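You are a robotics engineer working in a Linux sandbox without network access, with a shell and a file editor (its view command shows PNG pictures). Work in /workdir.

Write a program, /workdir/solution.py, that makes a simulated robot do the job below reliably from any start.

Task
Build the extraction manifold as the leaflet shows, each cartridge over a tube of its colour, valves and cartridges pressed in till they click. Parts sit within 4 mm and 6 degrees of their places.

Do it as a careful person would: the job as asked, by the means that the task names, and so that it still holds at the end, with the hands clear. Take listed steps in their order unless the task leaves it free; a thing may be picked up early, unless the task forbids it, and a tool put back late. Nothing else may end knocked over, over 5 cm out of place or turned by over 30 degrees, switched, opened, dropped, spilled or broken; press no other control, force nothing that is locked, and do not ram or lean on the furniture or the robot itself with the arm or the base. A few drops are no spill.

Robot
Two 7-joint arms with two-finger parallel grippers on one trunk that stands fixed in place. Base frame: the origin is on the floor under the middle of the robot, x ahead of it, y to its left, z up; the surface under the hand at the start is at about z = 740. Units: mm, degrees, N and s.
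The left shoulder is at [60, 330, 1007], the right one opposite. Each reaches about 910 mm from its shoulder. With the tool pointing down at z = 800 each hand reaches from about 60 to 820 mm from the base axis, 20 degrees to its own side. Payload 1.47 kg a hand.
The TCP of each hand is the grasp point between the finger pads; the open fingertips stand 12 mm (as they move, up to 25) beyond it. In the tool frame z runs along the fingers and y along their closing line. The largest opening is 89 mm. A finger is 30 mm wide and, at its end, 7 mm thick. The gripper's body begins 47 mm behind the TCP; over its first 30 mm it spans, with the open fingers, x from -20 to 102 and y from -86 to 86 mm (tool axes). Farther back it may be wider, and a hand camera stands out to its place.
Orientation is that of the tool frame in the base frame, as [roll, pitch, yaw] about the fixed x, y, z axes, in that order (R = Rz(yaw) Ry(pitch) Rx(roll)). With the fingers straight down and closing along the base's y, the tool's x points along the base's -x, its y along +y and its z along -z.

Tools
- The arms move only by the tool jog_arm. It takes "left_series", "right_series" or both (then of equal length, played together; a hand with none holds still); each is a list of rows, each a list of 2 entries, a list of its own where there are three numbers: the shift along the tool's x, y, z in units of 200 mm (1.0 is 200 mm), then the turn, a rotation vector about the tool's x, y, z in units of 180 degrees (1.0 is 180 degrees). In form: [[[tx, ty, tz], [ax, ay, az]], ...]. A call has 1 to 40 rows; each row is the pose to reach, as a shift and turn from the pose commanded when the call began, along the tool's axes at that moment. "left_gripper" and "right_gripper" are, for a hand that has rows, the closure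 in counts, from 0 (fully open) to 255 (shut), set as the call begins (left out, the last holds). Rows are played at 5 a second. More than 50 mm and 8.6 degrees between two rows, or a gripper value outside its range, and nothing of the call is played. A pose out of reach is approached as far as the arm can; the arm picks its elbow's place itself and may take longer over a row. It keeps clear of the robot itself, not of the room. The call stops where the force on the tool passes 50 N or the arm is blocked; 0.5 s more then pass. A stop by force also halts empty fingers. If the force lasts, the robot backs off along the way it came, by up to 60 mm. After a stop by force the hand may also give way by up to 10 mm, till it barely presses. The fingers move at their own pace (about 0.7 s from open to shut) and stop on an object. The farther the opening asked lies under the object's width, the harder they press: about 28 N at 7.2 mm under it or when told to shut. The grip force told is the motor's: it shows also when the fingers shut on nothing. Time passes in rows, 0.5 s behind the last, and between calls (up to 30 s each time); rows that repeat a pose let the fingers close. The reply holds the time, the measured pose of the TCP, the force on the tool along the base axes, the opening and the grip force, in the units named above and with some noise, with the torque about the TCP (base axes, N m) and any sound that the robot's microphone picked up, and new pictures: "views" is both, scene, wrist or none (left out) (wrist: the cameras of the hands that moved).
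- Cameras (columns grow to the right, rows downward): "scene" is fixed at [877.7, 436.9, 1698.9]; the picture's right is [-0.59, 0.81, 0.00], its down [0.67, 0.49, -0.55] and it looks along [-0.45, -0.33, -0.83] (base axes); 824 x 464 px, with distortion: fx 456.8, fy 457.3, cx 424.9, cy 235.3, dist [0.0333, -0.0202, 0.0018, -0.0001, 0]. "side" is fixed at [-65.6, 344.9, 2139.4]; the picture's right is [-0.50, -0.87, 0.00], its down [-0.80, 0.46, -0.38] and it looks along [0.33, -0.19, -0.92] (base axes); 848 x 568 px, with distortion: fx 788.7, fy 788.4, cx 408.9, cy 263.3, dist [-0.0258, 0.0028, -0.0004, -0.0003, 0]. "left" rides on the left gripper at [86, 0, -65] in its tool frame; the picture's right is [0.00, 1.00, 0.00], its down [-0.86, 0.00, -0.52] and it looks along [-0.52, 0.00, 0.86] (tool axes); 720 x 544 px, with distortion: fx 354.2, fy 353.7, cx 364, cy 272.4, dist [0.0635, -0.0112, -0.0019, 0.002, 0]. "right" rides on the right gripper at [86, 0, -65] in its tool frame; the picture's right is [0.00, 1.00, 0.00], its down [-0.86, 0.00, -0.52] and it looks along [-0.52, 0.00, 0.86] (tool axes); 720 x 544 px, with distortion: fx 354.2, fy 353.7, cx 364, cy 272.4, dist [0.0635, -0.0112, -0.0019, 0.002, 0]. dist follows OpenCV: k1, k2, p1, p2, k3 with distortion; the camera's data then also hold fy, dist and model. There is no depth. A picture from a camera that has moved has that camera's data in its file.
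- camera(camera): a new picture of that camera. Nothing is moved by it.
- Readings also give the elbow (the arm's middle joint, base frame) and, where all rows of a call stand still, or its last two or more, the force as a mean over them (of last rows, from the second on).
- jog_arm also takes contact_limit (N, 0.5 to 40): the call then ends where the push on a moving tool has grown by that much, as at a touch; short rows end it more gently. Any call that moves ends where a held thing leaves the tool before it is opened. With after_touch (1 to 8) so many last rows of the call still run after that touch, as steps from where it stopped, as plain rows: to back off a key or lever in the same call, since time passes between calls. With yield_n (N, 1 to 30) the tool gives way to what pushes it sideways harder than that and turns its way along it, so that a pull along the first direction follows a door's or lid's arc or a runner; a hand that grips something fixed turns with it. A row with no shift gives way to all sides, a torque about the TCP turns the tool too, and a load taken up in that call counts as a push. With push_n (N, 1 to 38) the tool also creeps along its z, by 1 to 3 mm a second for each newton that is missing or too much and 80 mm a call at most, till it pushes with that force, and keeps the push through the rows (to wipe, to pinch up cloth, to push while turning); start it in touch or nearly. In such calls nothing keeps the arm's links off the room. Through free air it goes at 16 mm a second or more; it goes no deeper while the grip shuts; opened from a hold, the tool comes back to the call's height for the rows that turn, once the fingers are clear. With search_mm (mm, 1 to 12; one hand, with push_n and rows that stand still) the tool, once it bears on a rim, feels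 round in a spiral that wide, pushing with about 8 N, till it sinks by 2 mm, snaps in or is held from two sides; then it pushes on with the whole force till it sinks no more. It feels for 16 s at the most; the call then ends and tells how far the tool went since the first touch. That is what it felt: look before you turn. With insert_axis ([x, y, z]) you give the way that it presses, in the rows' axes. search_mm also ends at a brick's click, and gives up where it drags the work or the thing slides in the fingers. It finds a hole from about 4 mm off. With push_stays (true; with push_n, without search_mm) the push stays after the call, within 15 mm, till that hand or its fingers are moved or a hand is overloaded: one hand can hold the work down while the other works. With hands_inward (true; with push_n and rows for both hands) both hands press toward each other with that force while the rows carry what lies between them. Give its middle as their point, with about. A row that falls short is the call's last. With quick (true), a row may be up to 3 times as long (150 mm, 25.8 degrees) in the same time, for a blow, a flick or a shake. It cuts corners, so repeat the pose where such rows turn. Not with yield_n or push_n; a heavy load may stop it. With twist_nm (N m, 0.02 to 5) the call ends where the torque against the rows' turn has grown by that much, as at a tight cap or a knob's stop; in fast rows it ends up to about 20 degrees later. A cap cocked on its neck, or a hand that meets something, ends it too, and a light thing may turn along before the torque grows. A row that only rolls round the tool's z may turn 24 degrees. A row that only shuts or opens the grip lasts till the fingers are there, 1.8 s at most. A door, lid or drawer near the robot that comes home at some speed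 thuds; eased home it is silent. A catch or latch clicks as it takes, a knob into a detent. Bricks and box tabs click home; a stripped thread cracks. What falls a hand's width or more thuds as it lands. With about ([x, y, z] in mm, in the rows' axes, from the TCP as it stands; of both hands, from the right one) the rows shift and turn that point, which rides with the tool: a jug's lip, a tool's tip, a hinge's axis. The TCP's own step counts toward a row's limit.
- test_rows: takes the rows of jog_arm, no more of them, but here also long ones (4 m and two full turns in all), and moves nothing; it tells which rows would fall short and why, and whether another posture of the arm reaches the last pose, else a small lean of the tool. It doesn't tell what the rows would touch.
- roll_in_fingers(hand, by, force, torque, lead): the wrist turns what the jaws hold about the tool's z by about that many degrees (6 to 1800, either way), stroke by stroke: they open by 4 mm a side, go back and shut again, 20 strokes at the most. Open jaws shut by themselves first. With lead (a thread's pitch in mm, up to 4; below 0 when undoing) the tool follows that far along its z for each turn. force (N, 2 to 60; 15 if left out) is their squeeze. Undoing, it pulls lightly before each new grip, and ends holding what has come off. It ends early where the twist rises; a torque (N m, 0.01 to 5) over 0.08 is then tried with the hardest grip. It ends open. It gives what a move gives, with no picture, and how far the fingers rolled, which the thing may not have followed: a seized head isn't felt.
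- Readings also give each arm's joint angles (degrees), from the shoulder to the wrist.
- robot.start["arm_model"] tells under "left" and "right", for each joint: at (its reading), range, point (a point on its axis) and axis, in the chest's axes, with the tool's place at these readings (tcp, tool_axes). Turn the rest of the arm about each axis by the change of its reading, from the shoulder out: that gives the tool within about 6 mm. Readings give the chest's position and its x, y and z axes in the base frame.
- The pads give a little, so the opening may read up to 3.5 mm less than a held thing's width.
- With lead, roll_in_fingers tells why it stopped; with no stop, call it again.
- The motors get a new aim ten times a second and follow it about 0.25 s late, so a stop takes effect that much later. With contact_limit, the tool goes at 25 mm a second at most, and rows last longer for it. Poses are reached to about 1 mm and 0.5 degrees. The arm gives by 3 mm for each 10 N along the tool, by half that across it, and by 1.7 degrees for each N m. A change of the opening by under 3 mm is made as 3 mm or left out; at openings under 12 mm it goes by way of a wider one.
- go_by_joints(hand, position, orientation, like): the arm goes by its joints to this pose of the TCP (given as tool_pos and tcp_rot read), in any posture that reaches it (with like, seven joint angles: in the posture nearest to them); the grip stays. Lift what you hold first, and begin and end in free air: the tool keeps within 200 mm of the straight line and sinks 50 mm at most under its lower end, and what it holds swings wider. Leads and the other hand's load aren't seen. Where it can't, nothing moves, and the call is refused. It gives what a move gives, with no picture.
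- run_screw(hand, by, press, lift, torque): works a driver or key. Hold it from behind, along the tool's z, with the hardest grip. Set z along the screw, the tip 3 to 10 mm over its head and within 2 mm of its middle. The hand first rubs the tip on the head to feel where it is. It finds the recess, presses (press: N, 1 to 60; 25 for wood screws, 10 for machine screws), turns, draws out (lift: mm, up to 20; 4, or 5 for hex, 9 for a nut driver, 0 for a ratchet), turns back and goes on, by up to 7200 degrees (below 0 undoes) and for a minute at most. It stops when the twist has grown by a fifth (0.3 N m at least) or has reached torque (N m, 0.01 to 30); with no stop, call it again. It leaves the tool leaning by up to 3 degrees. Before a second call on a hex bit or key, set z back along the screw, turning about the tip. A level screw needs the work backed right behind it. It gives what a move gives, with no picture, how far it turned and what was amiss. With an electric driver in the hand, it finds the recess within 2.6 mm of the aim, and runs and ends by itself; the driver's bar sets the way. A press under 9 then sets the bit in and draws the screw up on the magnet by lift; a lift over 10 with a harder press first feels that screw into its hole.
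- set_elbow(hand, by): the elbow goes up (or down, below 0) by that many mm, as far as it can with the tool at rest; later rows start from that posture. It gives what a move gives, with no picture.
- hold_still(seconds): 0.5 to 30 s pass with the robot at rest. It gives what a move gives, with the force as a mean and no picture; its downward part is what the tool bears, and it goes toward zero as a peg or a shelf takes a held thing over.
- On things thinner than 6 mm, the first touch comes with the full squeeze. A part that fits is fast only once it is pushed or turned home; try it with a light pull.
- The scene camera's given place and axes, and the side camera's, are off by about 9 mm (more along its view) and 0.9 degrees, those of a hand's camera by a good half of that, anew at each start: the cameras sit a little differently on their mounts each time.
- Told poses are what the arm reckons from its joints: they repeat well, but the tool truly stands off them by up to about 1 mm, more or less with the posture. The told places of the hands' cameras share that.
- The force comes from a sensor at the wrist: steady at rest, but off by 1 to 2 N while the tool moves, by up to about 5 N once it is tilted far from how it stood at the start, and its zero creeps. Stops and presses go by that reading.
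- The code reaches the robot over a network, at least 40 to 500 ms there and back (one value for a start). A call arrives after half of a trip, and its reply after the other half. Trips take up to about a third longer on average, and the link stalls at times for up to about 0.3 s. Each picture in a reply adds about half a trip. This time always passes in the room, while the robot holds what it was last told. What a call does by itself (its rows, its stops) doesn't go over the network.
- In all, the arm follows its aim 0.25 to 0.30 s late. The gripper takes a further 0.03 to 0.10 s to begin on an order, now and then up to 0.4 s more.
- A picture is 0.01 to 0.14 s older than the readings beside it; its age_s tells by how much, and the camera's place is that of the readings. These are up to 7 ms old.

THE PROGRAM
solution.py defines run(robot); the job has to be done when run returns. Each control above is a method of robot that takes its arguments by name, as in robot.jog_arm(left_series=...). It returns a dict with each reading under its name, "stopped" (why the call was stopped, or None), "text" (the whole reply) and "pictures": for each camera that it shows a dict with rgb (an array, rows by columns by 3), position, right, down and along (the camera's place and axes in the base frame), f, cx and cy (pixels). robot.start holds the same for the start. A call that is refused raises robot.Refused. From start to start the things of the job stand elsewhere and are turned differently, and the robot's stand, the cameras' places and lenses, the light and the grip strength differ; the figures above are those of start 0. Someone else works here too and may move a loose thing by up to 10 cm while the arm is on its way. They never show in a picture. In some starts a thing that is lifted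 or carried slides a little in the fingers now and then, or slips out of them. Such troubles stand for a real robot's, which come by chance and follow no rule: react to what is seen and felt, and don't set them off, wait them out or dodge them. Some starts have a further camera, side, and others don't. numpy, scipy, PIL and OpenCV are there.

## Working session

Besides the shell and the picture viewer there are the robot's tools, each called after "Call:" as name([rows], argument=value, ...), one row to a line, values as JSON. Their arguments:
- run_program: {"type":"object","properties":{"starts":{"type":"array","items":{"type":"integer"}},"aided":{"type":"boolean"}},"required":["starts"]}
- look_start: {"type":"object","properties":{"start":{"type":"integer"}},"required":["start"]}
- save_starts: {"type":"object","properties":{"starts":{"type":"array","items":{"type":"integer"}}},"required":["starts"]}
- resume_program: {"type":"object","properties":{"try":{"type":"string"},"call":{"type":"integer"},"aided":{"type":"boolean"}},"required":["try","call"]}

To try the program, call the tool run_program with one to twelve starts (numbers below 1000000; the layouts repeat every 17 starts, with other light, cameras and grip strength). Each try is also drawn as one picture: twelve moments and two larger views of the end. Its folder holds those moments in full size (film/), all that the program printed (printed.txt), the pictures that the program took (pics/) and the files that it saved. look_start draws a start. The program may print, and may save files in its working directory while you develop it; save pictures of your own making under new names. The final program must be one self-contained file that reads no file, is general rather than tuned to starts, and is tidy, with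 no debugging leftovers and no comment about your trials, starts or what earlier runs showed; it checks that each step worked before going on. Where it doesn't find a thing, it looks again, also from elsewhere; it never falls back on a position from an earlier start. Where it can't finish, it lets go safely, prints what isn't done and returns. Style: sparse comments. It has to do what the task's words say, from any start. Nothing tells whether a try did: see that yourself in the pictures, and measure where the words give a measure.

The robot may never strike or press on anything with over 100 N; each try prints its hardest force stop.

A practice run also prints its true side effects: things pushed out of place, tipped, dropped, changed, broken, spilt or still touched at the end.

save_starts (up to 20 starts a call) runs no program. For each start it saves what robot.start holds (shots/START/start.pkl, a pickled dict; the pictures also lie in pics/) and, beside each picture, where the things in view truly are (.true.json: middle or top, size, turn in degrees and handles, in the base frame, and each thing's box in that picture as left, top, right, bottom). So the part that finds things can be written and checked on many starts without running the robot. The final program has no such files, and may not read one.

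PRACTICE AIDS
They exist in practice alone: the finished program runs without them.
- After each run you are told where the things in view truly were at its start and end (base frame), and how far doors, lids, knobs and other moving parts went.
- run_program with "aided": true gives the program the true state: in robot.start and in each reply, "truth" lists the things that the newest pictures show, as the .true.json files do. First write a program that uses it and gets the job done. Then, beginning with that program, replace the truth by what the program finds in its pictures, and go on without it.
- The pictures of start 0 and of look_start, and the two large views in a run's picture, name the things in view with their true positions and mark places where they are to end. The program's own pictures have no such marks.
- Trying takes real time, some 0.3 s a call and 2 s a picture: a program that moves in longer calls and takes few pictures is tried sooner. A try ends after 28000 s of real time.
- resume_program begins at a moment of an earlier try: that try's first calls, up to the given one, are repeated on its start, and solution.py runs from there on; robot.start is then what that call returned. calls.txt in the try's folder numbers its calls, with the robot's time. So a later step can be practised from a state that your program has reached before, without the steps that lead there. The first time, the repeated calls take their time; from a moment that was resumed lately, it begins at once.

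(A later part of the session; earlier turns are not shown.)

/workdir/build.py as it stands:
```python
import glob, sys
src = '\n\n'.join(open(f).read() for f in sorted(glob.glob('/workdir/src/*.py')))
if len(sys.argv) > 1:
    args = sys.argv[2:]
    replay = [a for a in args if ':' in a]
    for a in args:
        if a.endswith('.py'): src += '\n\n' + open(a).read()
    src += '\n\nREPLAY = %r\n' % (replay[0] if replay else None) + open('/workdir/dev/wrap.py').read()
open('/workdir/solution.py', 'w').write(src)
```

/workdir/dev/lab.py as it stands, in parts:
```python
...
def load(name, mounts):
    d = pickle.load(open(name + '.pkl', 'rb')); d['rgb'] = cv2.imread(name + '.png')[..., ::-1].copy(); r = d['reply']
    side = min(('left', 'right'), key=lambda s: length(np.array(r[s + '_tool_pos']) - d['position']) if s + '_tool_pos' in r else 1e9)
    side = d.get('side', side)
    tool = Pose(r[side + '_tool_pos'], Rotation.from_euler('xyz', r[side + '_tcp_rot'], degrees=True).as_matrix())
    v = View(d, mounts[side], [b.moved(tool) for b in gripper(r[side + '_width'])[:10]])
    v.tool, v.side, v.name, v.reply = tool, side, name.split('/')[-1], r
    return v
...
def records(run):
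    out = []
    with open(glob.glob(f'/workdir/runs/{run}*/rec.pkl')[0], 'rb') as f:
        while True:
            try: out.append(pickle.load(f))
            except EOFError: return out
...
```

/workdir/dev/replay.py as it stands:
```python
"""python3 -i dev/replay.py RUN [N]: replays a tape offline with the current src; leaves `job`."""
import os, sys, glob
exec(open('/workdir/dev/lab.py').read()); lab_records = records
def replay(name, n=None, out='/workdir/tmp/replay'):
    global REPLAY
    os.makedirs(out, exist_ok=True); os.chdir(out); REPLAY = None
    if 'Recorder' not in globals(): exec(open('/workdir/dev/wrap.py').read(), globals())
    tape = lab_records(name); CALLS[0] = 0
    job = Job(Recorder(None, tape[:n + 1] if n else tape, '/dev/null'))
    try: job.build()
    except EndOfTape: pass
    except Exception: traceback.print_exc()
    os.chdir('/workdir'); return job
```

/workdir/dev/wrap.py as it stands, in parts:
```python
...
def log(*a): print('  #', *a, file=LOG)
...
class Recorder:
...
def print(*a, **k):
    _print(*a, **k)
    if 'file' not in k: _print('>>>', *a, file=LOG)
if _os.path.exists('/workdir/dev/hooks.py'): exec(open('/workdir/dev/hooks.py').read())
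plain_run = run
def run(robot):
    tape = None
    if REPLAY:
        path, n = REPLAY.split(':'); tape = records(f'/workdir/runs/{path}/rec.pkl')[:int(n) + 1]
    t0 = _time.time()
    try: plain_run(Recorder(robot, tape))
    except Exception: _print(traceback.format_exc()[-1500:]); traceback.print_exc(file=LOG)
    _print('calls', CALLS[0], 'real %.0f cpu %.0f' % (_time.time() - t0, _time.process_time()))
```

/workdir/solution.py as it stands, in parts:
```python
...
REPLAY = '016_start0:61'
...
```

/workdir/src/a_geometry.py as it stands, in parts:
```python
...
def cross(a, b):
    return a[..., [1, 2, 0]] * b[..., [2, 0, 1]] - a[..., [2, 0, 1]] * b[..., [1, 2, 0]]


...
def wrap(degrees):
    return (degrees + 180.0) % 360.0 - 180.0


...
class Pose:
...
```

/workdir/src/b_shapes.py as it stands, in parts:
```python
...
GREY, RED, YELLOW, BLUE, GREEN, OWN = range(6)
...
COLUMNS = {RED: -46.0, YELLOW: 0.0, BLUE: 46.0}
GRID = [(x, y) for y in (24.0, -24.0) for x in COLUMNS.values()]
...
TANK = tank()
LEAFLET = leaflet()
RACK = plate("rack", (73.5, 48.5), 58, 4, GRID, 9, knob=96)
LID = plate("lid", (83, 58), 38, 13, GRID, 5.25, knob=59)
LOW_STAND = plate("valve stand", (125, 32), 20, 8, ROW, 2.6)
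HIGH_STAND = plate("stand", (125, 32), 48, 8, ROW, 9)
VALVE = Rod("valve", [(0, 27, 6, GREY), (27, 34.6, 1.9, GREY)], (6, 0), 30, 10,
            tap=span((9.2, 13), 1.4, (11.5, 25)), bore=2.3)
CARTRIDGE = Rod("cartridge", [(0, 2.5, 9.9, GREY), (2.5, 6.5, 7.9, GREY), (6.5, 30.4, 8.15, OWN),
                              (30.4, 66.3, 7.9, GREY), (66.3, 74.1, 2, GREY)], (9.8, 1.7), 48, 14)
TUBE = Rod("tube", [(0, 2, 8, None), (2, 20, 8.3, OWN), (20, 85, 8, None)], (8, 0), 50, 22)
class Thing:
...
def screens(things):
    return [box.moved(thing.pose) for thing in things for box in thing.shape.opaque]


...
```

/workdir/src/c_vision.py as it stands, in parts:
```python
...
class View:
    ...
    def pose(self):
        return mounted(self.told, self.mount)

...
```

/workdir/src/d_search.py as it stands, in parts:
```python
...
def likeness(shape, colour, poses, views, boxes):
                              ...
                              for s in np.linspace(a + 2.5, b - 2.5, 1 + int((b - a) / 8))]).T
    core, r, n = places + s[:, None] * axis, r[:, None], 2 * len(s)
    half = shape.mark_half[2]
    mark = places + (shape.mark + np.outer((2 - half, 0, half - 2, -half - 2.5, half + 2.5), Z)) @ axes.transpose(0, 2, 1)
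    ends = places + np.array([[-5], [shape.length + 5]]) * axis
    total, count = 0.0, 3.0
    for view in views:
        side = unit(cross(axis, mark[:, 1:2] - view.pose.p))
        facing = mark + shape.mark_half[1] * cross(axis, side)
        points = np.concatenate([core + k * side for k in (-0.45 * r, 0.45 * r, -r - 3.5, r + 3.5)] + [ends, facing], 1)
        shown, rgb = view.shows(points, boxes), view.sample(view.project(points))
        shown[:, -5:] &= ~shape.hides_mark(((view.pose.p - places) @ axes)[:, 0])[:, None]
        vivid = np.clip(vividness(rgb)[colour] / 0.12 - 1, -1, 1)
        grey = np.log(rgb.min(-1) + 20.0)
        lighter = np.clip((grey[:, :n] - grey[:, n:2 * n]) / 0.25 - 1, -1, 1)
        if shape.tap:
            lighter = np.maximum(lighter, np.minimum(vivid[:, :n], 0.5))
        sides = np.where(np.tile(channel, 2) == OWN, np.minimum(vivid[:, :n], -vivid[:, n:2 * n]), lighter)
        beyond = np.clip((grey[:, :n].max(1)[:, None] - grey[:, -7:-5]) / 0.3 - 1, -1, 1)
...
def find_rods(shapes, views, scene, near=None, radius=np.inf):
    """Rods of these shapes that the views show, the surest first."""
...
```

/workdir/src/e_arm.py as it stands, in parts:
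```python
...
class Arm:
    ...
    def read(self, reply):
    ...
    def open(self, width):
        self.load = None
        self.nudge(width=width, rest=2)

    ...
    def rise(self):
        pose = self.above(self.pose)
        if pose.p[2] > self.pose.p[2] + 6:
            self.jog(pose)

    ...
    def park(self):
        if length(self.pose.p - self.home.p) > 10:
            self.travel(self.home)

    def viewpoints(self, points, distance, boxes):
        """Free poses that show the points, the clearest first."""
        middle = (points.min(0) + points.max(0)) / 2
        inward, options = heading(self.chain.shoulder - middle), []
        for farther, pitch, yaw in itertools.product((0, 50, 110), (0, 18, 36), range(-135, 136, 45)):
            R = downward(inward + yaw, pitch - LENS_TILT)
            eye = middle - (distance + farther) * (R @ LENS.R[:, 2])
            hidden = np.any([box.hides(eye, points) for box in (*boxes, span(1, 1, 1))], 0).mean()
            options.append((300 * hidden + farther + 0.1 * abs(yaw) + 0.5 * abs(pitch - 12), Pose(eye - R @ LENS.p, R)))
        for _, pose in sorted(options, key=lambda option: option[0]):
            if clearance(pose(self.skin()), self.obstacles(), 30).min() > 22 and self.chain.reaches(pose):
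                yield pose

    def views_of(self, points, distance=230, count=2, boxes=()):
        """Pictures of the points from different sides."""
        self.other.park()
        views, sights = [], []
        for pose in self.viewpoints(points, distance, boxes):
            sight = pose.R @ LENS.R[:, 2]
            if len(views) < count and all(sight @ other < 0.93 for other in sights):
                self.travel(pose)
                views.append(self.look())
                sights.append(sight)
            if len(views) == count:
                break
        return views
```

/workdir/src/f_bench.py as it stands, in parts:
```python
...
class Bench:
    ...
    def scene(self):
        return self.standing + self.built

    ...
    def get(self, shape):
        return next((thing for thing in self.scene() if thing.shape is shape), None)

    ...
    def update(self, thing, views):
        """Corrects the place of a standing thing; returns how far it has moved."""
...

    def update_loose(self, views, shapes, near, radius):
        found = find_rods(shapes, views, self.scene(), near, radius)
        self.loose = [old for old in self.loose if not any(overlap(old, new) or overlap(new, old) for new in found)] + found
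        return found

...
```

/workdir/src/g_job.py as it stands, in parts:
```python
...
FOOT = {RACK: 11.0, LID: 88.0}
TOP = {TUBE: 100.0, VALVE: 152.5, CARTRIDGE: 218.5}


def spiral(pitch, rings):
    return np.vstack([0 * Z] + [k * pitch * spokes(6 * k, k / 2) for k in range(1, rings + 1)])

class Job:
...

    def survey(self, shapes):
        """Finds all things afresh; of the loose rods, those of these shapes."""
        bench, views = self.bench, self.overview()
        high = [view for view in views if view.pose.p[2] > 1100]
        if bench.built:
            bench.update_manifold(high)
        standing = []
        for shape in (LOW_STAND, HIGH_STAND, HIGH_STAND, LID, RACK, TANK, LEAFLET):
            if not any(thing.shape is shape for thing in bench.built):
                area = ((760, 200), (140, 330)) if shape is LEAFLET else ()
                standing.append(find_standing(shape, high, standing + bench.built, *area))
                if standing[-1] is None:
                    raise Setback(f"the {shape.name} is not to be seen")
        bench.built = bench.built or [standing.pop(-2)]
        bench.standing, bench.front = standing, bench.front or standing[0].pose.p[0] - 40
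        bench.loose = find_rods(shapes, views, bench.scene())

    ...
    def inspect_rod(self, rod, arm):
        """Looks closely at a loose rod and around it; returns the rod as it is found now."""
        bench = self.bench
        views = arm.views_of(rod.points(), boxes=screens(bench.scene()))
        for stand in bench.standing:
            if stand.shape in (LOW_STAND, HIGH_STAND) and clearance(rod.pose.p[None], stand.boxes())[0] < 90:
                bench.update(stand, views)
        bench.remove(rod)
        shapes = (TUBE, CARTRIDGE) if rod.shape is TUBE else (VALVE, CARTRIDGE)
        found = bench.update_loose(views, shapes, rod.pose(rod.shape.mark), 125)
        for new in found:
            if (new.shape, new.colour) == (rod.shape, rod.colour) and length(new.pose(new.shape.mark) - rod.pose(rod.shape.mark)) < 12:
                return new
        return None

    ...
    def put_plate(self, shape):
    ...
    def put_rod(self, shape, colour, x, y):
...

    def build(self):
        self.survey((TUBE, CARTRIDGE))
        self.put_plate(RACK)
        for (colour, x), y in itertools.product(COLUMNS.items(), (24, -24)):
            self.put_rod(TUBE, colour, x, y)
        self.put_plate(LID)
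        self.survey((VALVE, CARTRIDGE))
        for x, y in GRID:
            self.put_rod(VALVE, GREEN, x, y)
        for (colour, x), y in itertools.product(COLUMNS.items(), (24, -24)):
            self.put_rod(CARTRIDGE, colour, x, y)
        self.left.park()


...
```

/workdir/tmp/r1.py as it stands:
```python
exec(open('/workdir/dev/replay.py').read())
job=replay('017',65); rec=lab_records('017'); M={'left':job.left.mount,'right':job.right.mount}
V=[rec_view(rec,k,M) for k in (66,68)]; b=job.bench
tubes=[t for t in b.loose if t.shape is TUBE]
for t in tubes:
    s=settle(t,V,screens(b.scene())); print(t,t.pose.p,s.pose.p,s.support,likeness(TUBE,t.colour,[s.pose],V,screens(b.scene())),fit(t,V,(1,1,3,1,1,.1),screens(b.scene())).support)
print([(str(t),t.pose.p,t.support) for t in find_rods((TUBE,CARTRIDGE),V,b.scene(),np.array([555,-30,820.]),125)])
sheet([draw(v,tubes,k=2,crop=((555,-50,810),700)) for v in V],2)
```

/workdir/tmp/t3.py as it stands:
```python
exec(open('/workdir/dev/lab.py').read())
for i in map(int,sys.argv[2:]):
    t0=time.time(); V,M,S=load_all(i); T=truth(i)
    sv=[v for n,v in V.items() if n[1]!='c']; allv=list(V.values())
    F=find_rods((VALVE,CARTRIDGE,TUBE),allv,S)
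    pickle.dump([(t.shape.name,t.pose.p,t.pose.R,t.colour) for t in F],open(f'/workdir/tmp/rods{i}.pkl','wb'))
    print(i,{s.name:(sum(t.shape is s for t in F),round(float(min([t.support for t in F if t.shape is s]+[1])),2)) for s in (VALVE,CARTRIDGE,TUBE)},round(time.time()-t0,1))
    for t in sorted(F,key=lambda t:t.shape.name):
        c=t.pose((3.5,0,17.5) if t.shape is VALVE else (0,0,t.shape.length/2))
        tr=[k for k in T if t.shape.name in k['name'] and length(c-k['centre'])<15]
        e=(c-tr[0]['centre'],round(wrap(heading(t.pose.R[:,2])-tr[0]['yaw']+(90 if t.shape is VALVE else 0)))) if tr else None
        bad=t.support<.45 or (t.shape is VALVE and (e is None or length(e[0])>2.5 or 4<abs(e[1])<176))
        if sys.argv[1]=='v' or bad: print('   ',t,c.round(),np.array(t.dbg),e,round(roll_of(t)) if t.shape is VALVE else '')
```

View /workdir/tmp/m.png

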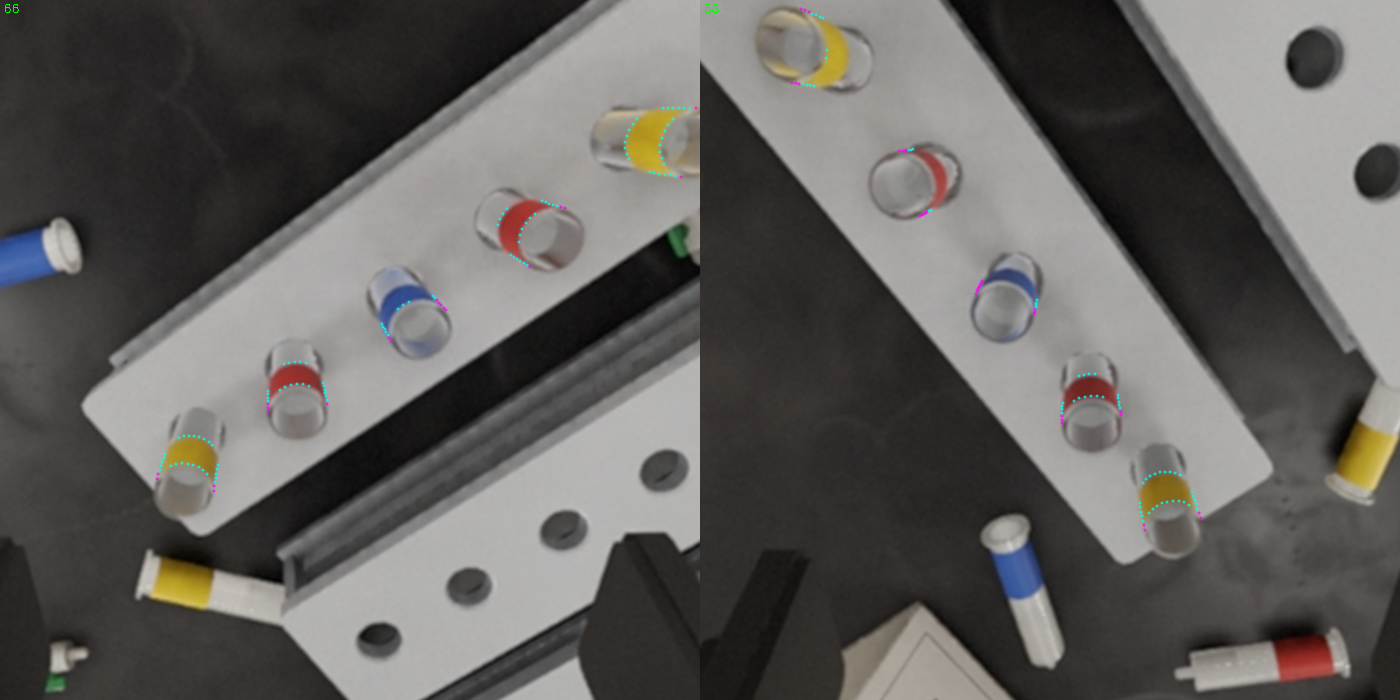

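```bash
cd /workdir && python3 - <<'EOF'
s=open('src/d_search.py').read()
old='''        facing = mark + shape.mark_half[1] * cross(axis, side)
        points = np.concatenate([core + k * side for k in (-0.45 * r, 0.45 * r, -r - 3.5, r + 3.5)] + [ends, facing], 1)
'''
new='''        front = cross(axis, side)
        points = np.concatenate([core + r * (0.9 * front + k * side) for k in (-0.45, 0.45)]
                                + [core + k * (r + 3.5) * side for k in (-1, 1)]
                                + [ends, mark + shape.mark_half[1] * front], 1)
'''
assert old in s; s=s.replace(old,new); open('src/d_search.py','w').write(s)
s=open('src/e_arm.py').read()
s=s.replace("def viewpoints(self, points, distance, boxes):","def viewpoints(self, points, distance, slant, boxes):").replace("0.5 * abs(pitch - 12)","1.5 * abs(pitch - slant)")
s=s.replace("def views_of(self, points, distance=230, count=2, boxes=()):","def views_of(self, points, distance=230, slant=10, boxes=(), count=2):").replace("self.viewpoints(points, distance, boxes)","self.viewpoints(points, distance, slant, boxes)")
s=s.replace("(0, 18, 36), range","(0, 20, 40), range")
open('src/e_arm.py','w').write(s)
s=open('src/g_job.py').read()
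s=s.replace("views = arm.views_of(rod.points(), boxes=screens(bench.scene()))","""shown = rod.points()[rod.shape.points[:, 2] < (28 if rod.upright else 99)]
        views = arm.views_of(shown, 230, 40 if rod.upright else 10, screens(bench.scene()))""")
open('src/g_job.py','w').write(s)
EOF
python3 - <<'EOF'
import numpy as np
a=np.array([0,0,1.]);eye=np.array([10,0,0.]);side=np.cross(a,-eye);side/=np.linalg.norm(side);print(np.cross(a,side))
EOF
python3 tmp/r1.py; sed -i 's/np.array(t.dbg),/t.support,/' tmp/t3.py; (python3 tmp/t3.py q 0 1 2 3 4 5 6 7 8 > tmp/o1.txt &  python3 tmp/t3.py q 9 10 11 12 13 14 15 16 > tmp/o2.txt; wait); cat tmp/o1.txt tmp/o2.txt | cut -c1-170;  python3 build.py dev 016_start0:61
```

```text
[ 1.  0. -0.]
blue tube [ 554.8 -189.9  830.3] [ 554.9 -189.6  830.8] 0.909275959532071 [0.9] 0.9174472479040501
yellow tube [ 554.8 -149.9  830.4] [ 554.9 -149.6  830.9] 0.7864225507277689 [0.8] 0.8261465668858395
red tube [ 554.9 -109.9  830.5] [ 555.  -109.6  831.3] 0.6583922884308604 [0.7] 0.6378523510676951
red tube [554.7 -30.2 829.7] [554.8 -30.2 830.9] 0.746706724198182 [0.7] 0.7519728812395706
blue tube [554.8 -69.9 829.5] [554.6 -69.8 829.5] 0.5760687680109157 [0.7] 0.4824944578777764
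yellow tube [554.7   9.9 829.6] [554.8   9.8 830.5] 0.7993899304433447 [0.8] 0.828674283346208
[('blue cartridge', array([377.9, 125.7, 749.2]), np.float64(0.9281154791801792)), ('blue cartridge', array([629.3,  15.4, 750.3]), np.float64(0.868216284998909)), ('yellow cartridge', array([505.5,  85.7, 749.6]), np.float64(0.8630379794934517)), ('red cartridge', array([547.7, 153.8, 749.8]), np.float64(0.8584540133040244)), ('yellow tube', array([554.8,   9.9, 830.5]), np.float64(0.8019083735914441)), ('yellow tube', array([ 554.9, -149.6,  830.9]), np.float64(0.7913460527347415)), ('red tube', array([554.8, -30.1, 830.9]), np.float64(0.7535402188241758)), ('red tube', array([ 554.9, -109.6,  831.2]), np.float64(0.6567954346992892)), ('blue tube', array([554.7, -69.8, 830. ]), np.float64(0.5796138347412705))]
0 {'valve': (6, 0.84), 'cartridge': (6, 0.82), 'tube': (6, 0.73)} 7.2
1 {'valve': (6, 0.82), 'cartridge': (6, 0.74), 'tube': (6, 0.56)} 6.4
2 {'valve': (6, 0.67), 'cartridge': (6, 0.79), 'tube': (6, 0.57)} 6.0
3 {'valve': (6, 0.85), 'cartridge': (6, 0.84), 'tube': (6, 0.58)} 5.7
4 {'valve': (6, 0.88), 'cartridge': (6, 0.75), 'tube': (6, 0.61)} 6.4
5 {'valve': (6, 0.82), 'cartridge': (6, 0.81), 'tube': (6, 0.59)} 6.7
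6 {'valve': (6, 0.74), 'cartridge': (6, 0.67), 'tube': (6, 0.65)} 6.9
    valve [ 683. -288.  749.] 0.8519403975604738 (array([-2.19,  1.61,  1.38]), 0) 46
    valve [ 586. -260.  747.] 0.7368972116859487 (array([-1.2 ,  0.37,  2.33]), 180) 110
7 {'valve': (6, 0.81), 'cartridge': (6, 0.79), 'tube': (6, 0.74)} 6.9
    valve [463. 311. 750.] 0.8530604830116699 (array([-1.42, -0.66,  1.97]), 0) 45
8 {'valve': (6, 0.85), 'cartridge': (6, 0.85), 'tube': (6, 0.73)} 6.3
9 {'valve': (6, 0.86), 'cartridge': (6, 0.85), 'tube': (6, 0.7)} 7.4
10 {'valve': (6, 0.68), 'cartridge': (6, 0.73), 'tube': (6, 0.66)} 6.8
11 {'valve': (6, 0.81), 'cartridge': (6, 0.76), 'tube': (6, 0.55)} 6.8
    valve [305. 208. 747.] 0.8972076272593144 (array([-0.72, -1.03,  2.2 ]), 179) 109
12 {'valve': (6, 0.79), 'cartridge': (6, 0.69), 'tube': (6, 0.75)} 6.0
13 {'valve': (6, 0.82), 'cartridge': (6, 0.84), 'tube': (6, 0.72)} 5.9
14 {'valve': (6, 0.86), 'cartridge': (6, 0.75), 'tube': (6, 0.68)} 7.1
15 {'valve': (6, 0.8), 'cartridge': (6, 0.79), 'tube': (6, 0.68)} 6.8
16 {'valve': (6, 0.86), 'cartridge': (6, 0.67), 'tube': (6, 0.67)} 5.9Traceback (most recent call last):
  File "<string>", line 10, in replay
  File "/workdir/src/g_job.py", line 328, in build
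    self.put_plate(RACK)
    ~~~~~~~~~~~~~~^^^^^^
  File "<string>", line 16, in logged
  File "/workdir/src/g_job.py", line 154, in put_plate
    self.inspect(tank)
    ~~~~~~~~~~~~^^^^^^
  File "/workdir/src/g_job.py", line 74, in inspect
    if self.bench.update(thing, self.left.views_of(top, distance)) < 15:
                                ~~~~~~~~~~~~~~~~~~^^^^^^^^^^^^^^^
  File "/workdir/src/e_arm.py", line 212, in views_of
    self.travel(pose)
    ~~~~~~~~~~~^^^^^^
  File "/workdir/src/e_arm.py", line 182, in travel
    raise Setback(f"the {self.side} arm was stopped on its way")
Setback: the left arm was stopped on its way
```

Call:
resume_program(try="016_start0", call=61, aided=true)

```text
start 0: the program ran to its end; ended at 162 s after 0 calls; force stops 0; side effects: vac rack is still touched; picture: runs/018_start0/film.png
truly, at the start (base frame, mm): manifold tank middle [531.0, 285.0, 796.0], turned -168.0 degrees; collection rack middle [472.0, 479.0, 788.0], turned -167.0 degrees; manifold lid middle [319.0, 297.0, 770.0], turned 115.0 degrees; red collection tube middle [555.0, -110.0, 787.0], turned 90.0 degrees; yellow collection tube middle [555.0, 10.0, 787.0], turned 90.0 degrees; blue collection tube middle [555.0, -190.0, 787.0], turned 90.0 degrees; red collection tube middle [555.0, -30.0, 787.0], turned 90.0 degrees; yellow collection tube middle [555.0, -150.0, 787.0], turned 90.0 degrees; blue collection tube middle [555.0, -70.0, 787.0], turned 90.0 degrees; slip valve middle [502.0, -168.0, 748.0], turned -95.0 degrees; slip valve middle [340.0, 156.0, 748.0], turned 22.0 degrees; slip valve middle [389.0, -88.0, 748.0], turned 0.0 degrees; slip valve middle [266.0, -121.0, 748.0], turned 54.0 degrees; slip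 valve middle [492.0, 150.0, 748.0], turned -24.0 degrees; slip valve middle [438.0, -270.0, 748.0], turned -109.0 degrees; red sorbent cartridge middle [581.0, 137.0, 749.0], turned -25.0 degrees
truly, at the end (base frame, mm): manifold tank middle [531.0, 285.0, 796.0], turned -168.0 degrees; collection rack middle [534.0, 269.0, 907.0], turned 11.0 degrees; manifold lid middle [319.0, 297.0, 770.0], turned 115.0 degrees; red collection tube middle [555.0, -110.0, 787.0], turned 90.0 degrees; yellow collection tube middle [555.0, 10.0, 787.0], turned 90.0 degrees; blue collection tube middle [555.0, -190.0, 787.0], turned 90.0 degrees; red collection tube middle [555.0, -30.0, 787.0], turned 90.0 degrees; yellow collection tube middle [555.0, -150.0, 787.0], turned 90.0 degrees; blue collection tube middle [555.0, -70.0, 787.0], turned 90.0 degrees; slip valve middle [502.0, -168.0, 748.0], turned -95.0 degrees; slip valve middle [340.0, 156.0, 748.0], turned 22.0 degrees; slip valve middle [389.0, -88.0, 748.0], turned 0.0 degrees; slip valve middle [266.0, -121.0, 748.0], turned 54.0 degrees; slip valve middle [492.0, 150.0, 748.0], turned -24.0 degrees; slip valve middle [438.0, -270.0, 748.0], turned -109.0 degrees; red sorbent cartridge middle [581.0, 137.0, 749.0], turned -25.0 degrees
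Traceback (most recent call last):
  File "solution.py", line 1495, in run
    try: plain_run(Recorder(robot, tape))
         ~~~~~~~~~^^^^^^^^^^^^^^^^^^^^^^^
  File "solution.py", line 1433, in run
    Job(robot).build()
    ~~~~~~~~~~~~~~~~^^
  File "solution.py", line 1420, in build
    self.put_plate(RACK)
    ~~~~~~~~~~~~~~^^^^^^
  File "<string>", line 16, in logged
  File "solution.py", line 1246, in put_plate
    self.inspect(tank)
    ~~~~~~~~~~~~^^^^^^
  File "solution.py", line 1166, in inspect
    if self.bench.update(thing, self.left.views_of(top, distance)) < 15:
                                ~~~~~~~~~~~~~~~~~~^^^^^^^^^^^^^^^
  File "solution.py", line 955, in views_of
    self.travel(pose)
    ~~~~~~~~~~~^^^^^^
  File "solution.py", line 925, in travel
    raise Setback(f"the {self.side} arm was stopped on its way")
<run_path>.Setback: the left arm was stopped on its way

calls 46 real 19 cpu 19
```

```bash
cd /workdir && python3 - <<'EOF'
s=open('src/g_job.py').read()
a=s.index('    def build(self):')
s=s[:a]+'''    def recover(self):
        """Sets down whatever is held and draws the hands back."""
        for arm in self.arms:
            if arm.load:
                raise RuntimeError("recover with load")
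            arm.open(min(max(arm.width, 30) + 6, 89))
            arm.rise()

    def attempt(self, shape, colour, x, y):
        for tries in range(5):
            try:
                if tries:
                    self.recover()
                if tries or not self.bench.built or self.bench.built[-1].shape is LID:
                    self.survey()
                self.put_plate(shape) if shape in FOOT else self.put_rod(shape, colour, x, y)
                return True
            except (Setback, self.robot.Refused) as setback:
                print(f"Setback with the {Thing(shape, None, colour)}: {setback}")
        return False

    def build(self):
        while steps := STEPS[len(self.bench.built[1:]):]:
            if not self.attempt(*steps[0]):
                print("Not done:", ", ".join(str(Thing(shape, None, colour)) for shape, colour, _, _ in steps))
                break
        for arm in self.arms:
            arm.park()


def run(robot):
    Job(robot).build()
'''
s=s.replace('''TOP = {TUBE: 100.0, VALVE: 152.5, CARTRIDGE: 218.5}
''','''TOP = {TUBE: 100.0, VALVE: 152.5, CARTRIDGE: 218.5}
PORTS = [(colour, x, y) for colour, x in COLUMNS.items() for y in (24.0, -24.0)]
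STEPS = ([(RACK, GREY, 0, 0)] + [(TUBE, *port) for port in PORTS] + [(LID, GREY, 0, 0)]
         + [(VALVE, GREEN, x, y) for x, y in GRID] + [(CARTRIDGE, *port) for port in PORTS])
''')
s=s.replace('''    def survey(self, shapes):
        """Finds all things afresh; of the loose rods, those of these shapes."""''','''    def survey(self):
        """Finds all things afresh."""''').replace("find_rods(shapes, views, bench.scene())","find_rods(bench.wanted(), views, bench.scene())")
s=s.replace('''        shapes = (TUBE, CARTRIDGE) if rod.shape is TUBE else (VALVE, CARTRIDGE)
        found = bench.update_loose(views, shapes, rod.pose(rod.shape.mark), 125)''','''        found = bench.update_loose(views, rod.pose(rod.shape.mark), 125)''')
open('src/g_job.py','w').write(s)
s=open('src/f_bench.py').read()
s=s.replace('''    def update_loose(self, views, shapes, near, radius):
        found = find_rods(shapes, views,''','''    def wanted(self):
        return (VALVE, CARTRIDGE) if self.get(LID) in self.built else (VALVE, CARTRIDGE, TUBE)

    def update_loose(self, views, near, radius):
        found = find_rods(self.wanted(), views,''')
open('src/f_bench.py','w').write(s)
s=open('dev/wrap.py').read()
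s=s.replace('''    if REPLAY:
        path, n = REPLAY.split(':'); tape = records(f'/workdir/runs/{path}/rec.pkl')[:int(n) + 1]
''','''    if REPLAY and REPLAY.count(':') == 1:
        path, n = REPLAY.split(':'); tape = records(f'/workdir/runs/{path}/rec.pkl')[:int(n) + 1]
    elif REPLAY:
        path, _, n = REPLAY.split(':'); STATE.update(pickle.load(open(f'/workdir/runs/{path}/state{n}.pkl', 'rb'))); CALLS[0] = int(n)
        pickle.dump(STATE, open('state_first.pkl', 'wb'))
''')
s=s.replace("plain_run = run\n",'''STATE = {}
SHAPES = {s.name: s for s in (LEAFLET, LOW_STAND, HIGH_STAND, LID, RACK, TANK, VALVE, CARTRIDGE, TUBE)}
def save_state(job):
    b = job.bench; out = {k: [(t.shape.name, t.pose.p, t.pose.R, t.colour) for t in getattr(b, k)] for k in ('standing', 'built', 'loose')}
    out.update(front=b.front, mounts=[a.mount for a in job.arms], surveys=job.surveys, calls=CALLS[0])
    pickle.dump(out, open(f'state{CALLS[0]}.pkl', 'wb')); log('state', CALLS[0])
def load_state(job, st):
    for k in ('standing', 'built', 'loose'): setattr(job.bench, k, [Thing(SHAPES[n], Pose(p, R), c) for n, p, R, c in st[k]])
    job.bench.front, job.surveys = st['front'], st['surveys']
    for a, m in zip(job.arms, st['mounts']): a.mount[:] = m
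if 'Job' in globals():
    _init, _attempt = Job.__init__, Job.attempt
    def _new_init(self, robot):
        _init(self, robot)
        if STATE: load_state(self, STATE)
    def _new_attempt(job, *a):
        if job.bench.built: save_state(job)
        return _attempt(job, *a)
    Job.__init__, Job.attempt = _new_init, _new_attempt
plain_run = run
''')
s=s.replace("traceback.format_exc()[-1500:]","traceback.format_exc()[-300:]")
open('dev/wrap.py','w').write(s)
open('dev/replay.py','w').write('''"""exec this, then job = replay(RUN, first_state_call or None, last_call): replays a tape offline with the current src."""
import os, sys, glob
exec(open('/workdir/dev/lab.py').read()); lab_records = records
def tape_of(name):
    """call number -> record"""
    rec = lab_records(name); f = glob.glob(f'/workdir/runs/{name}*/state_first.pkl')
    return dict(enumerate(rec, pickle.load(open(f[0], 'rb'))['calls'] if f else 0))
def replay(name, first=0, last=99999, out='/workdir/tmp/replay'):
    global REPLAY
    os.makedirs(out, exist_ok=True); os.chdir(out); REPLAY = None
    if 'Recorder' not in globals(): exec(open('/workdir/dev/wrap.py').read(), globals())
    T = tape_of(name); CALLS[0] = first; STATE.clear()
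    if first: STATE.update(pickle.load(open(glob.glob(f'/workdir/runs/{name}*/state{first}.pkl')[0], 'rb')))
    tape = [T[k] for k in sorted(T) if first <= k <= last]
    tape[0] = ('start', {}, {**T[min(T)][2], **tape[0][2]})
    job = Job(Recorder(None, tape, '/dev/null'))
    try: job.build()
    except EndOfTape: pass
    except Exception: traceback.print_exc()
    os.chdir('/workdir'); job.M = {a.side: a.mount for a in job.arms}; job.T = T; return job
''')
EOF
python3 build.py dev
```

```text
(no output)
```

Call:
run_program(starts=[0], aided=true)

```text
start 0: the program ran to its end; ended at 705 s after 246 calls; force stops 0; side effects: none; picture: runs/019_start0/film.png
truly, at the start (base frame, mm): manifold tank middle [531.0, 285.0, 796.0], turned -168.0 degrees; collection rack middle [472.0, 479.0, 788.0], turned -167.0 degrees; manifold lid middle [319.0, 297.0, 770.0], turned 115.0 degrees; red collection tube middle [555.0, -110.0, 787.0], turned 90.0 degrees; yellow collection tube middle [555.0, 10.0, 787.0], turned 90.0 degrees; blue collection tube middle [555.0, -190.0, 787.0], turned 90.0 degrees; red collection tube middle [555.0, -30.0, 787.0], turned 90.0 degrees; yellow collection tube middle [555.0, -150.0, 787.0], turned 90.0 degrees; blue collection tube middle [555.0, -70.0, 787.0], turned 90.0 degrees; slip valve middle [502.0, -168.0, 748.0], turned -95.0 degrees; slip valve middle [340.0, 156.0, 748.0], turned 22.0 degrees; slip valve middle [389.0, -88.0, 748.0], turned 0.0 degrees; slip valve middle [266.0, -121.0, 748.0], turned 54.0 degrees; slip valve middle [492.0, 150.0, 748.0], turned -24.0 degrees; slip valve middle [438.0, -270.0, 748.0], turned -109.0 degrees; red sorbent cartridge middle [581.0,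 137.0, 749.0], turned -25.0 degrees
truly, at the end (base frame, mm): manifold tank middle [531.0, 285.0, 796.0], turned -168.0 degrees; collection rack middle [534.0, 270.0, 799.0], turned 12.0 degrees; manifold lid middle [319.0, 297.0, 770.0], turned 115.0 degrees; red collection tube middle [574.0, 303.0, 797.0], turned 54.0 degrees; yellow collection tube middle [539.0, 247.0, 797.0], turned 45.0 degrees; blue collection tube middle [445.0, 10.0, 798.0], turned 115.0 degrees; red collection tube middle [584.0, 256.0, 797.0], turned 49.0 degrees; yellow collection tube middle [529.0, 293.0, 797.0], turned 57.0 degrees; blue collection tube middle [495.0, 237.0, 797.0], turned 52.0 degrees; slip valve middle [502.0, -168.0, 748.0], turned -95.0 degrees; slip valve middle [340.0, 156.0, 748.0], turned 22.0 degrees; slip valve middle [389.0, -88.0, 748.0], turned 0.0 degrees; slip valve middle [266.0, -121.0, 748.0], turned 54.0 degrees; slip valve middle [492.0, 150.0, 748.0], turned -24.0 degrees; slip valve middle [438.0, -270.0, 748.0], turned -109.0 degrees; red sorbent cartridge middle [581.0, 137.0, 749.0], turned -25.0 degrees
Setback with the blue tube: no blue tube is to be had
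Setback with the blue tube: no blue tube is to be had
Setback with the blue tube: no blue tube is to be had
Setback with the blue tube: no blue tube is to be had
Setback with the blue tube: no blue tube is to be had
Not done: blue tube, lid, valve, valve, valve, valve, valve, valve, red cartridge, red cartridge, yellow cartridge, yellow cartridge, blue cartridge, blue cartridge
calls 246 real 702 cpu 132
```

```bash
cd /workdir && grep -E "=====|>>>|REFUSED|state" runs/019_start0/log.txt | cut -c1-170; sed -n '/^  # state 1[2-9][0-9]/,$p' runs/019_start0/log.txt | grep -v "overview" | sed -n '1,62p' | cut -c1-230
```

```text
  # put_plate ====================rack [533.5 270.1 799.2] yaw -168.4 TRUE err [-0.5  1.1  0.2] yaw 12.0 tilt 0 sup 0.00/0.0
  # state 64
  # put_rod ====================red tube [583.8 255.4 797.5] ax [0.0, 0.0, -1.0] x [0.21, -0.98, -0.0] TRUE err [0.8 0.4 0.5] yaw 49.0 tilt 0 sup 0.00/0.0
  # state 79
  # put_rod ====================red tube [573.5 302.2 797.1] ax [0.0, 0.0, -1.0] x [0.2, -0.98, -0.0] TRUE err [-0.5 -0.8  0.1] yaw 54.0 tilt 0 sup 0.00/0.0
  # state 94
  # put_rod ====================yellow tube [538.5 246.1 797.1] ax [0.0, 0.0, -1.0] x [0.21, -0.98, -0.0] TRUE err [-0.5 -0.9  0.1] yaw 45.0 tilt 0 sup 0.00/0.0
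  # state 109
  # put_rod ====================yellow tube [529.  292.9 797.3] ax [-0.0, 0.0, -1.0] x [0.21, -0.98, -0.0] TRUE err [-0.  -0.1 -0.7] yaw 57.0 tilt 0 sup 0.00/0.0
  # state 124
  # put_rod ====================blue tube [493.8 236.8 798.1] ax [-0.0, 0.0, -1.0] x [0.2, -0.98, -0.0] TRUE err [-1.2 -0.2  1.1] yaw 52.0 tilt 0 sup 0.00/0.0
  # state 139
>>> Setback with the blue tube: no blue tube is to be had
>>> Setback with the blue tube: no blue tube is to be had
>>> Setback with the blue tube: no blue tube is to be had
>>> Setback with the blue tube: no blue tube is to be had
>>> Setback with the blue tube: no blue tube is to be had
>>> Not done: blue tube, lid, valve, valve, valve, valve, valve, valve, red cartridge, red cartridge, yellow cartridge, yellow cartridge, blue cartridge, blue cartridge
  # state 124
  # grasp_for blue tube left final True open 30 yaw 4 lean 0 room 10.0
125 fetch>inspect_rod>views_of>travel l [ 520.9 -111.1  944.1] F [ 0.9  0.  -0.2] w 22.4  
126 fetch>inspect_rod>views_of>look l [ 521.8 -110.6  944.3] F [ 0.5 -0.3  0. ] w 88.4 PIC 
127 fetch>inspect_rod>views_of>travel l [587.8 -29.7 944.6] F [ 0.4 -0.2  0.7] w 88.4  
128 fetch>inspect_rod>views_of>look l [587.8 -29.7 944.6] F [0.4 0.  0.5] w 88.4 PIC 
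  # find_again stand [444.9 -89.9 737.9] yaw 90.0 sup 0.96/241 moved [0.5 0.1 0. ]
  # find_again stand [554.8 -89.8 742.4] yaw 90.2 sup 0.78/268 moved [0.1 0.3 0.1]
  # inspect_rod blue tube [554.9 -69.8 787.8] ax [0.0, 0.0, -1.0] x [-1.0, 0.0, -0.0] TRUE err [-0.1  0.2  0.8] yaw 90.0 tilt 0 sup 0.89/70
  # grasp_for blue tube left final True open 30 yaw 63 lean 0 room 10.0
129 put_rod>fetch>pick>travel l [554.7 -70.4 909.4] F [ 0.6 -0.4 -0.1] w 88.4  
130 put_rod>fetch>pick>jog l [554.7 -69.4 908.6] F [ 0.6  0.1 -0.1] w 30.0  
131 fetch>pick>feel>jog l [555.3 -69.8 833.7] F [0.3 0.  0.3] w 30.0  
132 put_rod>fetch>pick>grip l [555.3 -69.8 833.9] F [0.3 0.1 0.6] w 15.6  
133 fetch>pick>rise>jog l [555.3 -69.4 972.9] F [0.4 0.3 0.7] w 15.6  
134 build>put_rod>aim>travel l [493.6 237.  972.7] F [ 1.  -0.3 -0.2] w 15.6  
135 build>put_rod>aim>look l [494.  236.9 972.8] F [ 0.9 -0.3  0. ] w 15.6 PIC 
  # find_again tank [530.4 284.6 797.3] yaw -168.4 TRUE err [-0.6 -0.4  1.3] yaw -168.0 tilt 0 sup 0.74/164 moved [-0.2  0.1 -0.2]
136 build>put_rod>lower>jog l [494.2 236.3 902.8] F [0.4 0.  0.1] w 15.6  
137 put_rod>lower>feel>jog l [495.1 236.6 843.7] F [ 0.1 -0.3  0.5] w 15.6  touch
138 build>put_rod>let_go>open l [494.8 236.8 843.5] F [ 0.4 -0.1  0.5] w 22.4  
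139 put_rod>let_go>rise>jog l [493.6 237.5 909.6] F [ 0.3 -0.2 -0.3] w 22.4  
  # put_rod ====================blue tube [493.8 236.8 798.1] ax [-0.0, 0.0, -1.0] x [0.2, -0.98, -0.0] TRUE err [-1.2 -0.2  1.1] yaw 52.0 tilt 0 sup 0.00/0.0
  # state 139
  # grasp_for blue tube right final False open 30 yaw -66 lean 0 room 10.0
140 inspect_rod>views_of>park>travel l [ 329.6  539.7 1090.5] F [ 0.7 -0.1  0. ] w 22.4  
141 fetch>inspect_rod>views_of>travel r [ 605.7 -176.4  944.3] F [-0.4  0.1  0.6] w 88.8  
142 fetch>inspect_rod>views_of>look r [ 605.  -175.3  944.3] F [-0.4  0.   0.5] w 88.8 PIC 
143 fetch>inspect_rod>views_of>travel r [ 600.6 -215.4  944.5] F [-0.3  0.2  0.5] w 88.8  
144 fetch>inspect_rod>views_of>look r [ 600.5 -215.2  944.6] F [-0.2  0.1  0.5] w 88.8 PIC 
  # find_again stand [444.6 -89.6 737.7] yaw 89.8 sup 0.98/264 moved [-0.3  0.3 -0.3]
  # find_again stand [554.6 -89.6 741.7] yaw 89.9 sup 0.87/258 moved [-0.2  0.2 -0.7]
  # inspect_rod blue tube [ 554.8 -189.5  786.6] ax [0.0, 0.0, -1.0] x [-1.0, 0.0, -0.0] TRUE err [-0.2  0.5 -0.4] yaw 90.0 tilt 0 sup 0.88/68
  # grasp_for blue tube right final False open 30 yaw -176 lean 0 room 10.0
145 put_rod>fetch>pick>travel r [ 554.9 -189.4  909.1] F [-0.3  0.   0.4] w 88.8  
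146 put_rod>fetch>pick>jog r [ 554.9 -189.2  909.1] F [-0.2 -0.1  0.4] w 30.0  
147 fetch>pick>feel>jog r [ 554.2 -189.3  832.2] F [-0.5  0.   0.5] w 29.6  
148 put_rod>fetch>pick>grip r [ 554.2 -189.3  832.4] F [-0.3 -0.1  0.7] w 15.6  
149 fetch>pick>rise>jog r [ 553.1 -190.5  971.6] F [-0.3 -0.1  0.2] w 15.6  
150 fetch>relay>stand_up>travel r [445.6   9.5 972.3] F [-0.5 -0.1  0.4] w 15.6  
151 fetch>relay>stand_up>look r [445.   10.2 972.1] F [-0.4  0.1  0.4] w 15.6 PIC 
  # find_again stand [445.3 -90.2 737.8] yaw 90.0 sup 0.84/134 moved [ 0.7 -0.6  0.1]
152 relay>stand_up>lower>jog r [444.9   9.6 879.4] F [-0.5  0.   0.4] w 15.6  
153 stand_up>lower>feel>jog r [445.2   9.9 842.9] F [0.1 0.2 0.6] w 15.6  touch
154 relay>stand_up>let_go>open r [445.2   9.9 842.9] F [-0.4  0.   0.5] w 24.8  
155 stand_up>let_go>rise>jog r [444.5   9.7 908.7] F [-0.4  0.2  0.2] w 24.8  
  # grasp_for blue tube left final True open 30 yaw 89 lean 0 room 10.0
156 inspect_rod>views_of>park>travel r [ 330.1 -540.3 1090.1] F [-0.3  0.1  0.4] w 24.8  
157 fetch>inspect_rod>views_of>travel l [485.8 -23.9 953.7] F [ 0.2 -0.6  0.7] w 22.4  
158 fetch>inspect_rod>views_of>look l [486.  -23.5 953.9] F [ 0.  -0.4  0.7] w 88.4 PIC 
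159 fetch>inspect_rod>views_of>travel l [450.4 -42.2 953.7] F [ 0.1 -0.6  0.5] w 88.4  
160 fetch>inspect_rod>views_of>look l [450.7 -42.3 953.8] F [ 0.1 -0.4  0.5] w 88.4 PIC 
  # find_again stand [444.9 -89.6 737.8] yaw 89.8 sup 0.81/212 moved [-0.3  0.7  0. ]
  # inspect_rod None
  # grasp_for blue tube right final True open 32 yaw -180 lean 0 room 10.0
161 inspect_rod>views_of>park>travel l [ 329.6  540.3 1090.1] F [0.1 0.  0. ] w 88.4  
162 fetch>inspect_rod>views_of>travel r [ 480.9 -289.7  926.5] F [-0.2  0.1  0.3] w 24.8  
163 fetch>inspect_rod>views_of>look r [ 480.8 -289.7  926.5] F [-0.3  0.3  0.2] w 88.4 PIC 
164 fetch>inspect_rod>views_of>travel r [ 604.6 -277.5  910.7] F [-0.4  0.3  0.5] w 88.4  
165 fetch>inspect_rod>views_of>look r [ 604.6 -277.6  910.8] F [-0.4  0.1  0.3] w 88.4 PIC 
  # find_again stand [444.6 -89.4 737.4] yaw 89.7 sup 0.76/168 moved [-0.3  0.2 -0.4]
  # find_again stand [554.1 -89.3 741.4] yaw 90.0 sup 0.92/162 moved [-0.5  0.3 -0.3]
```

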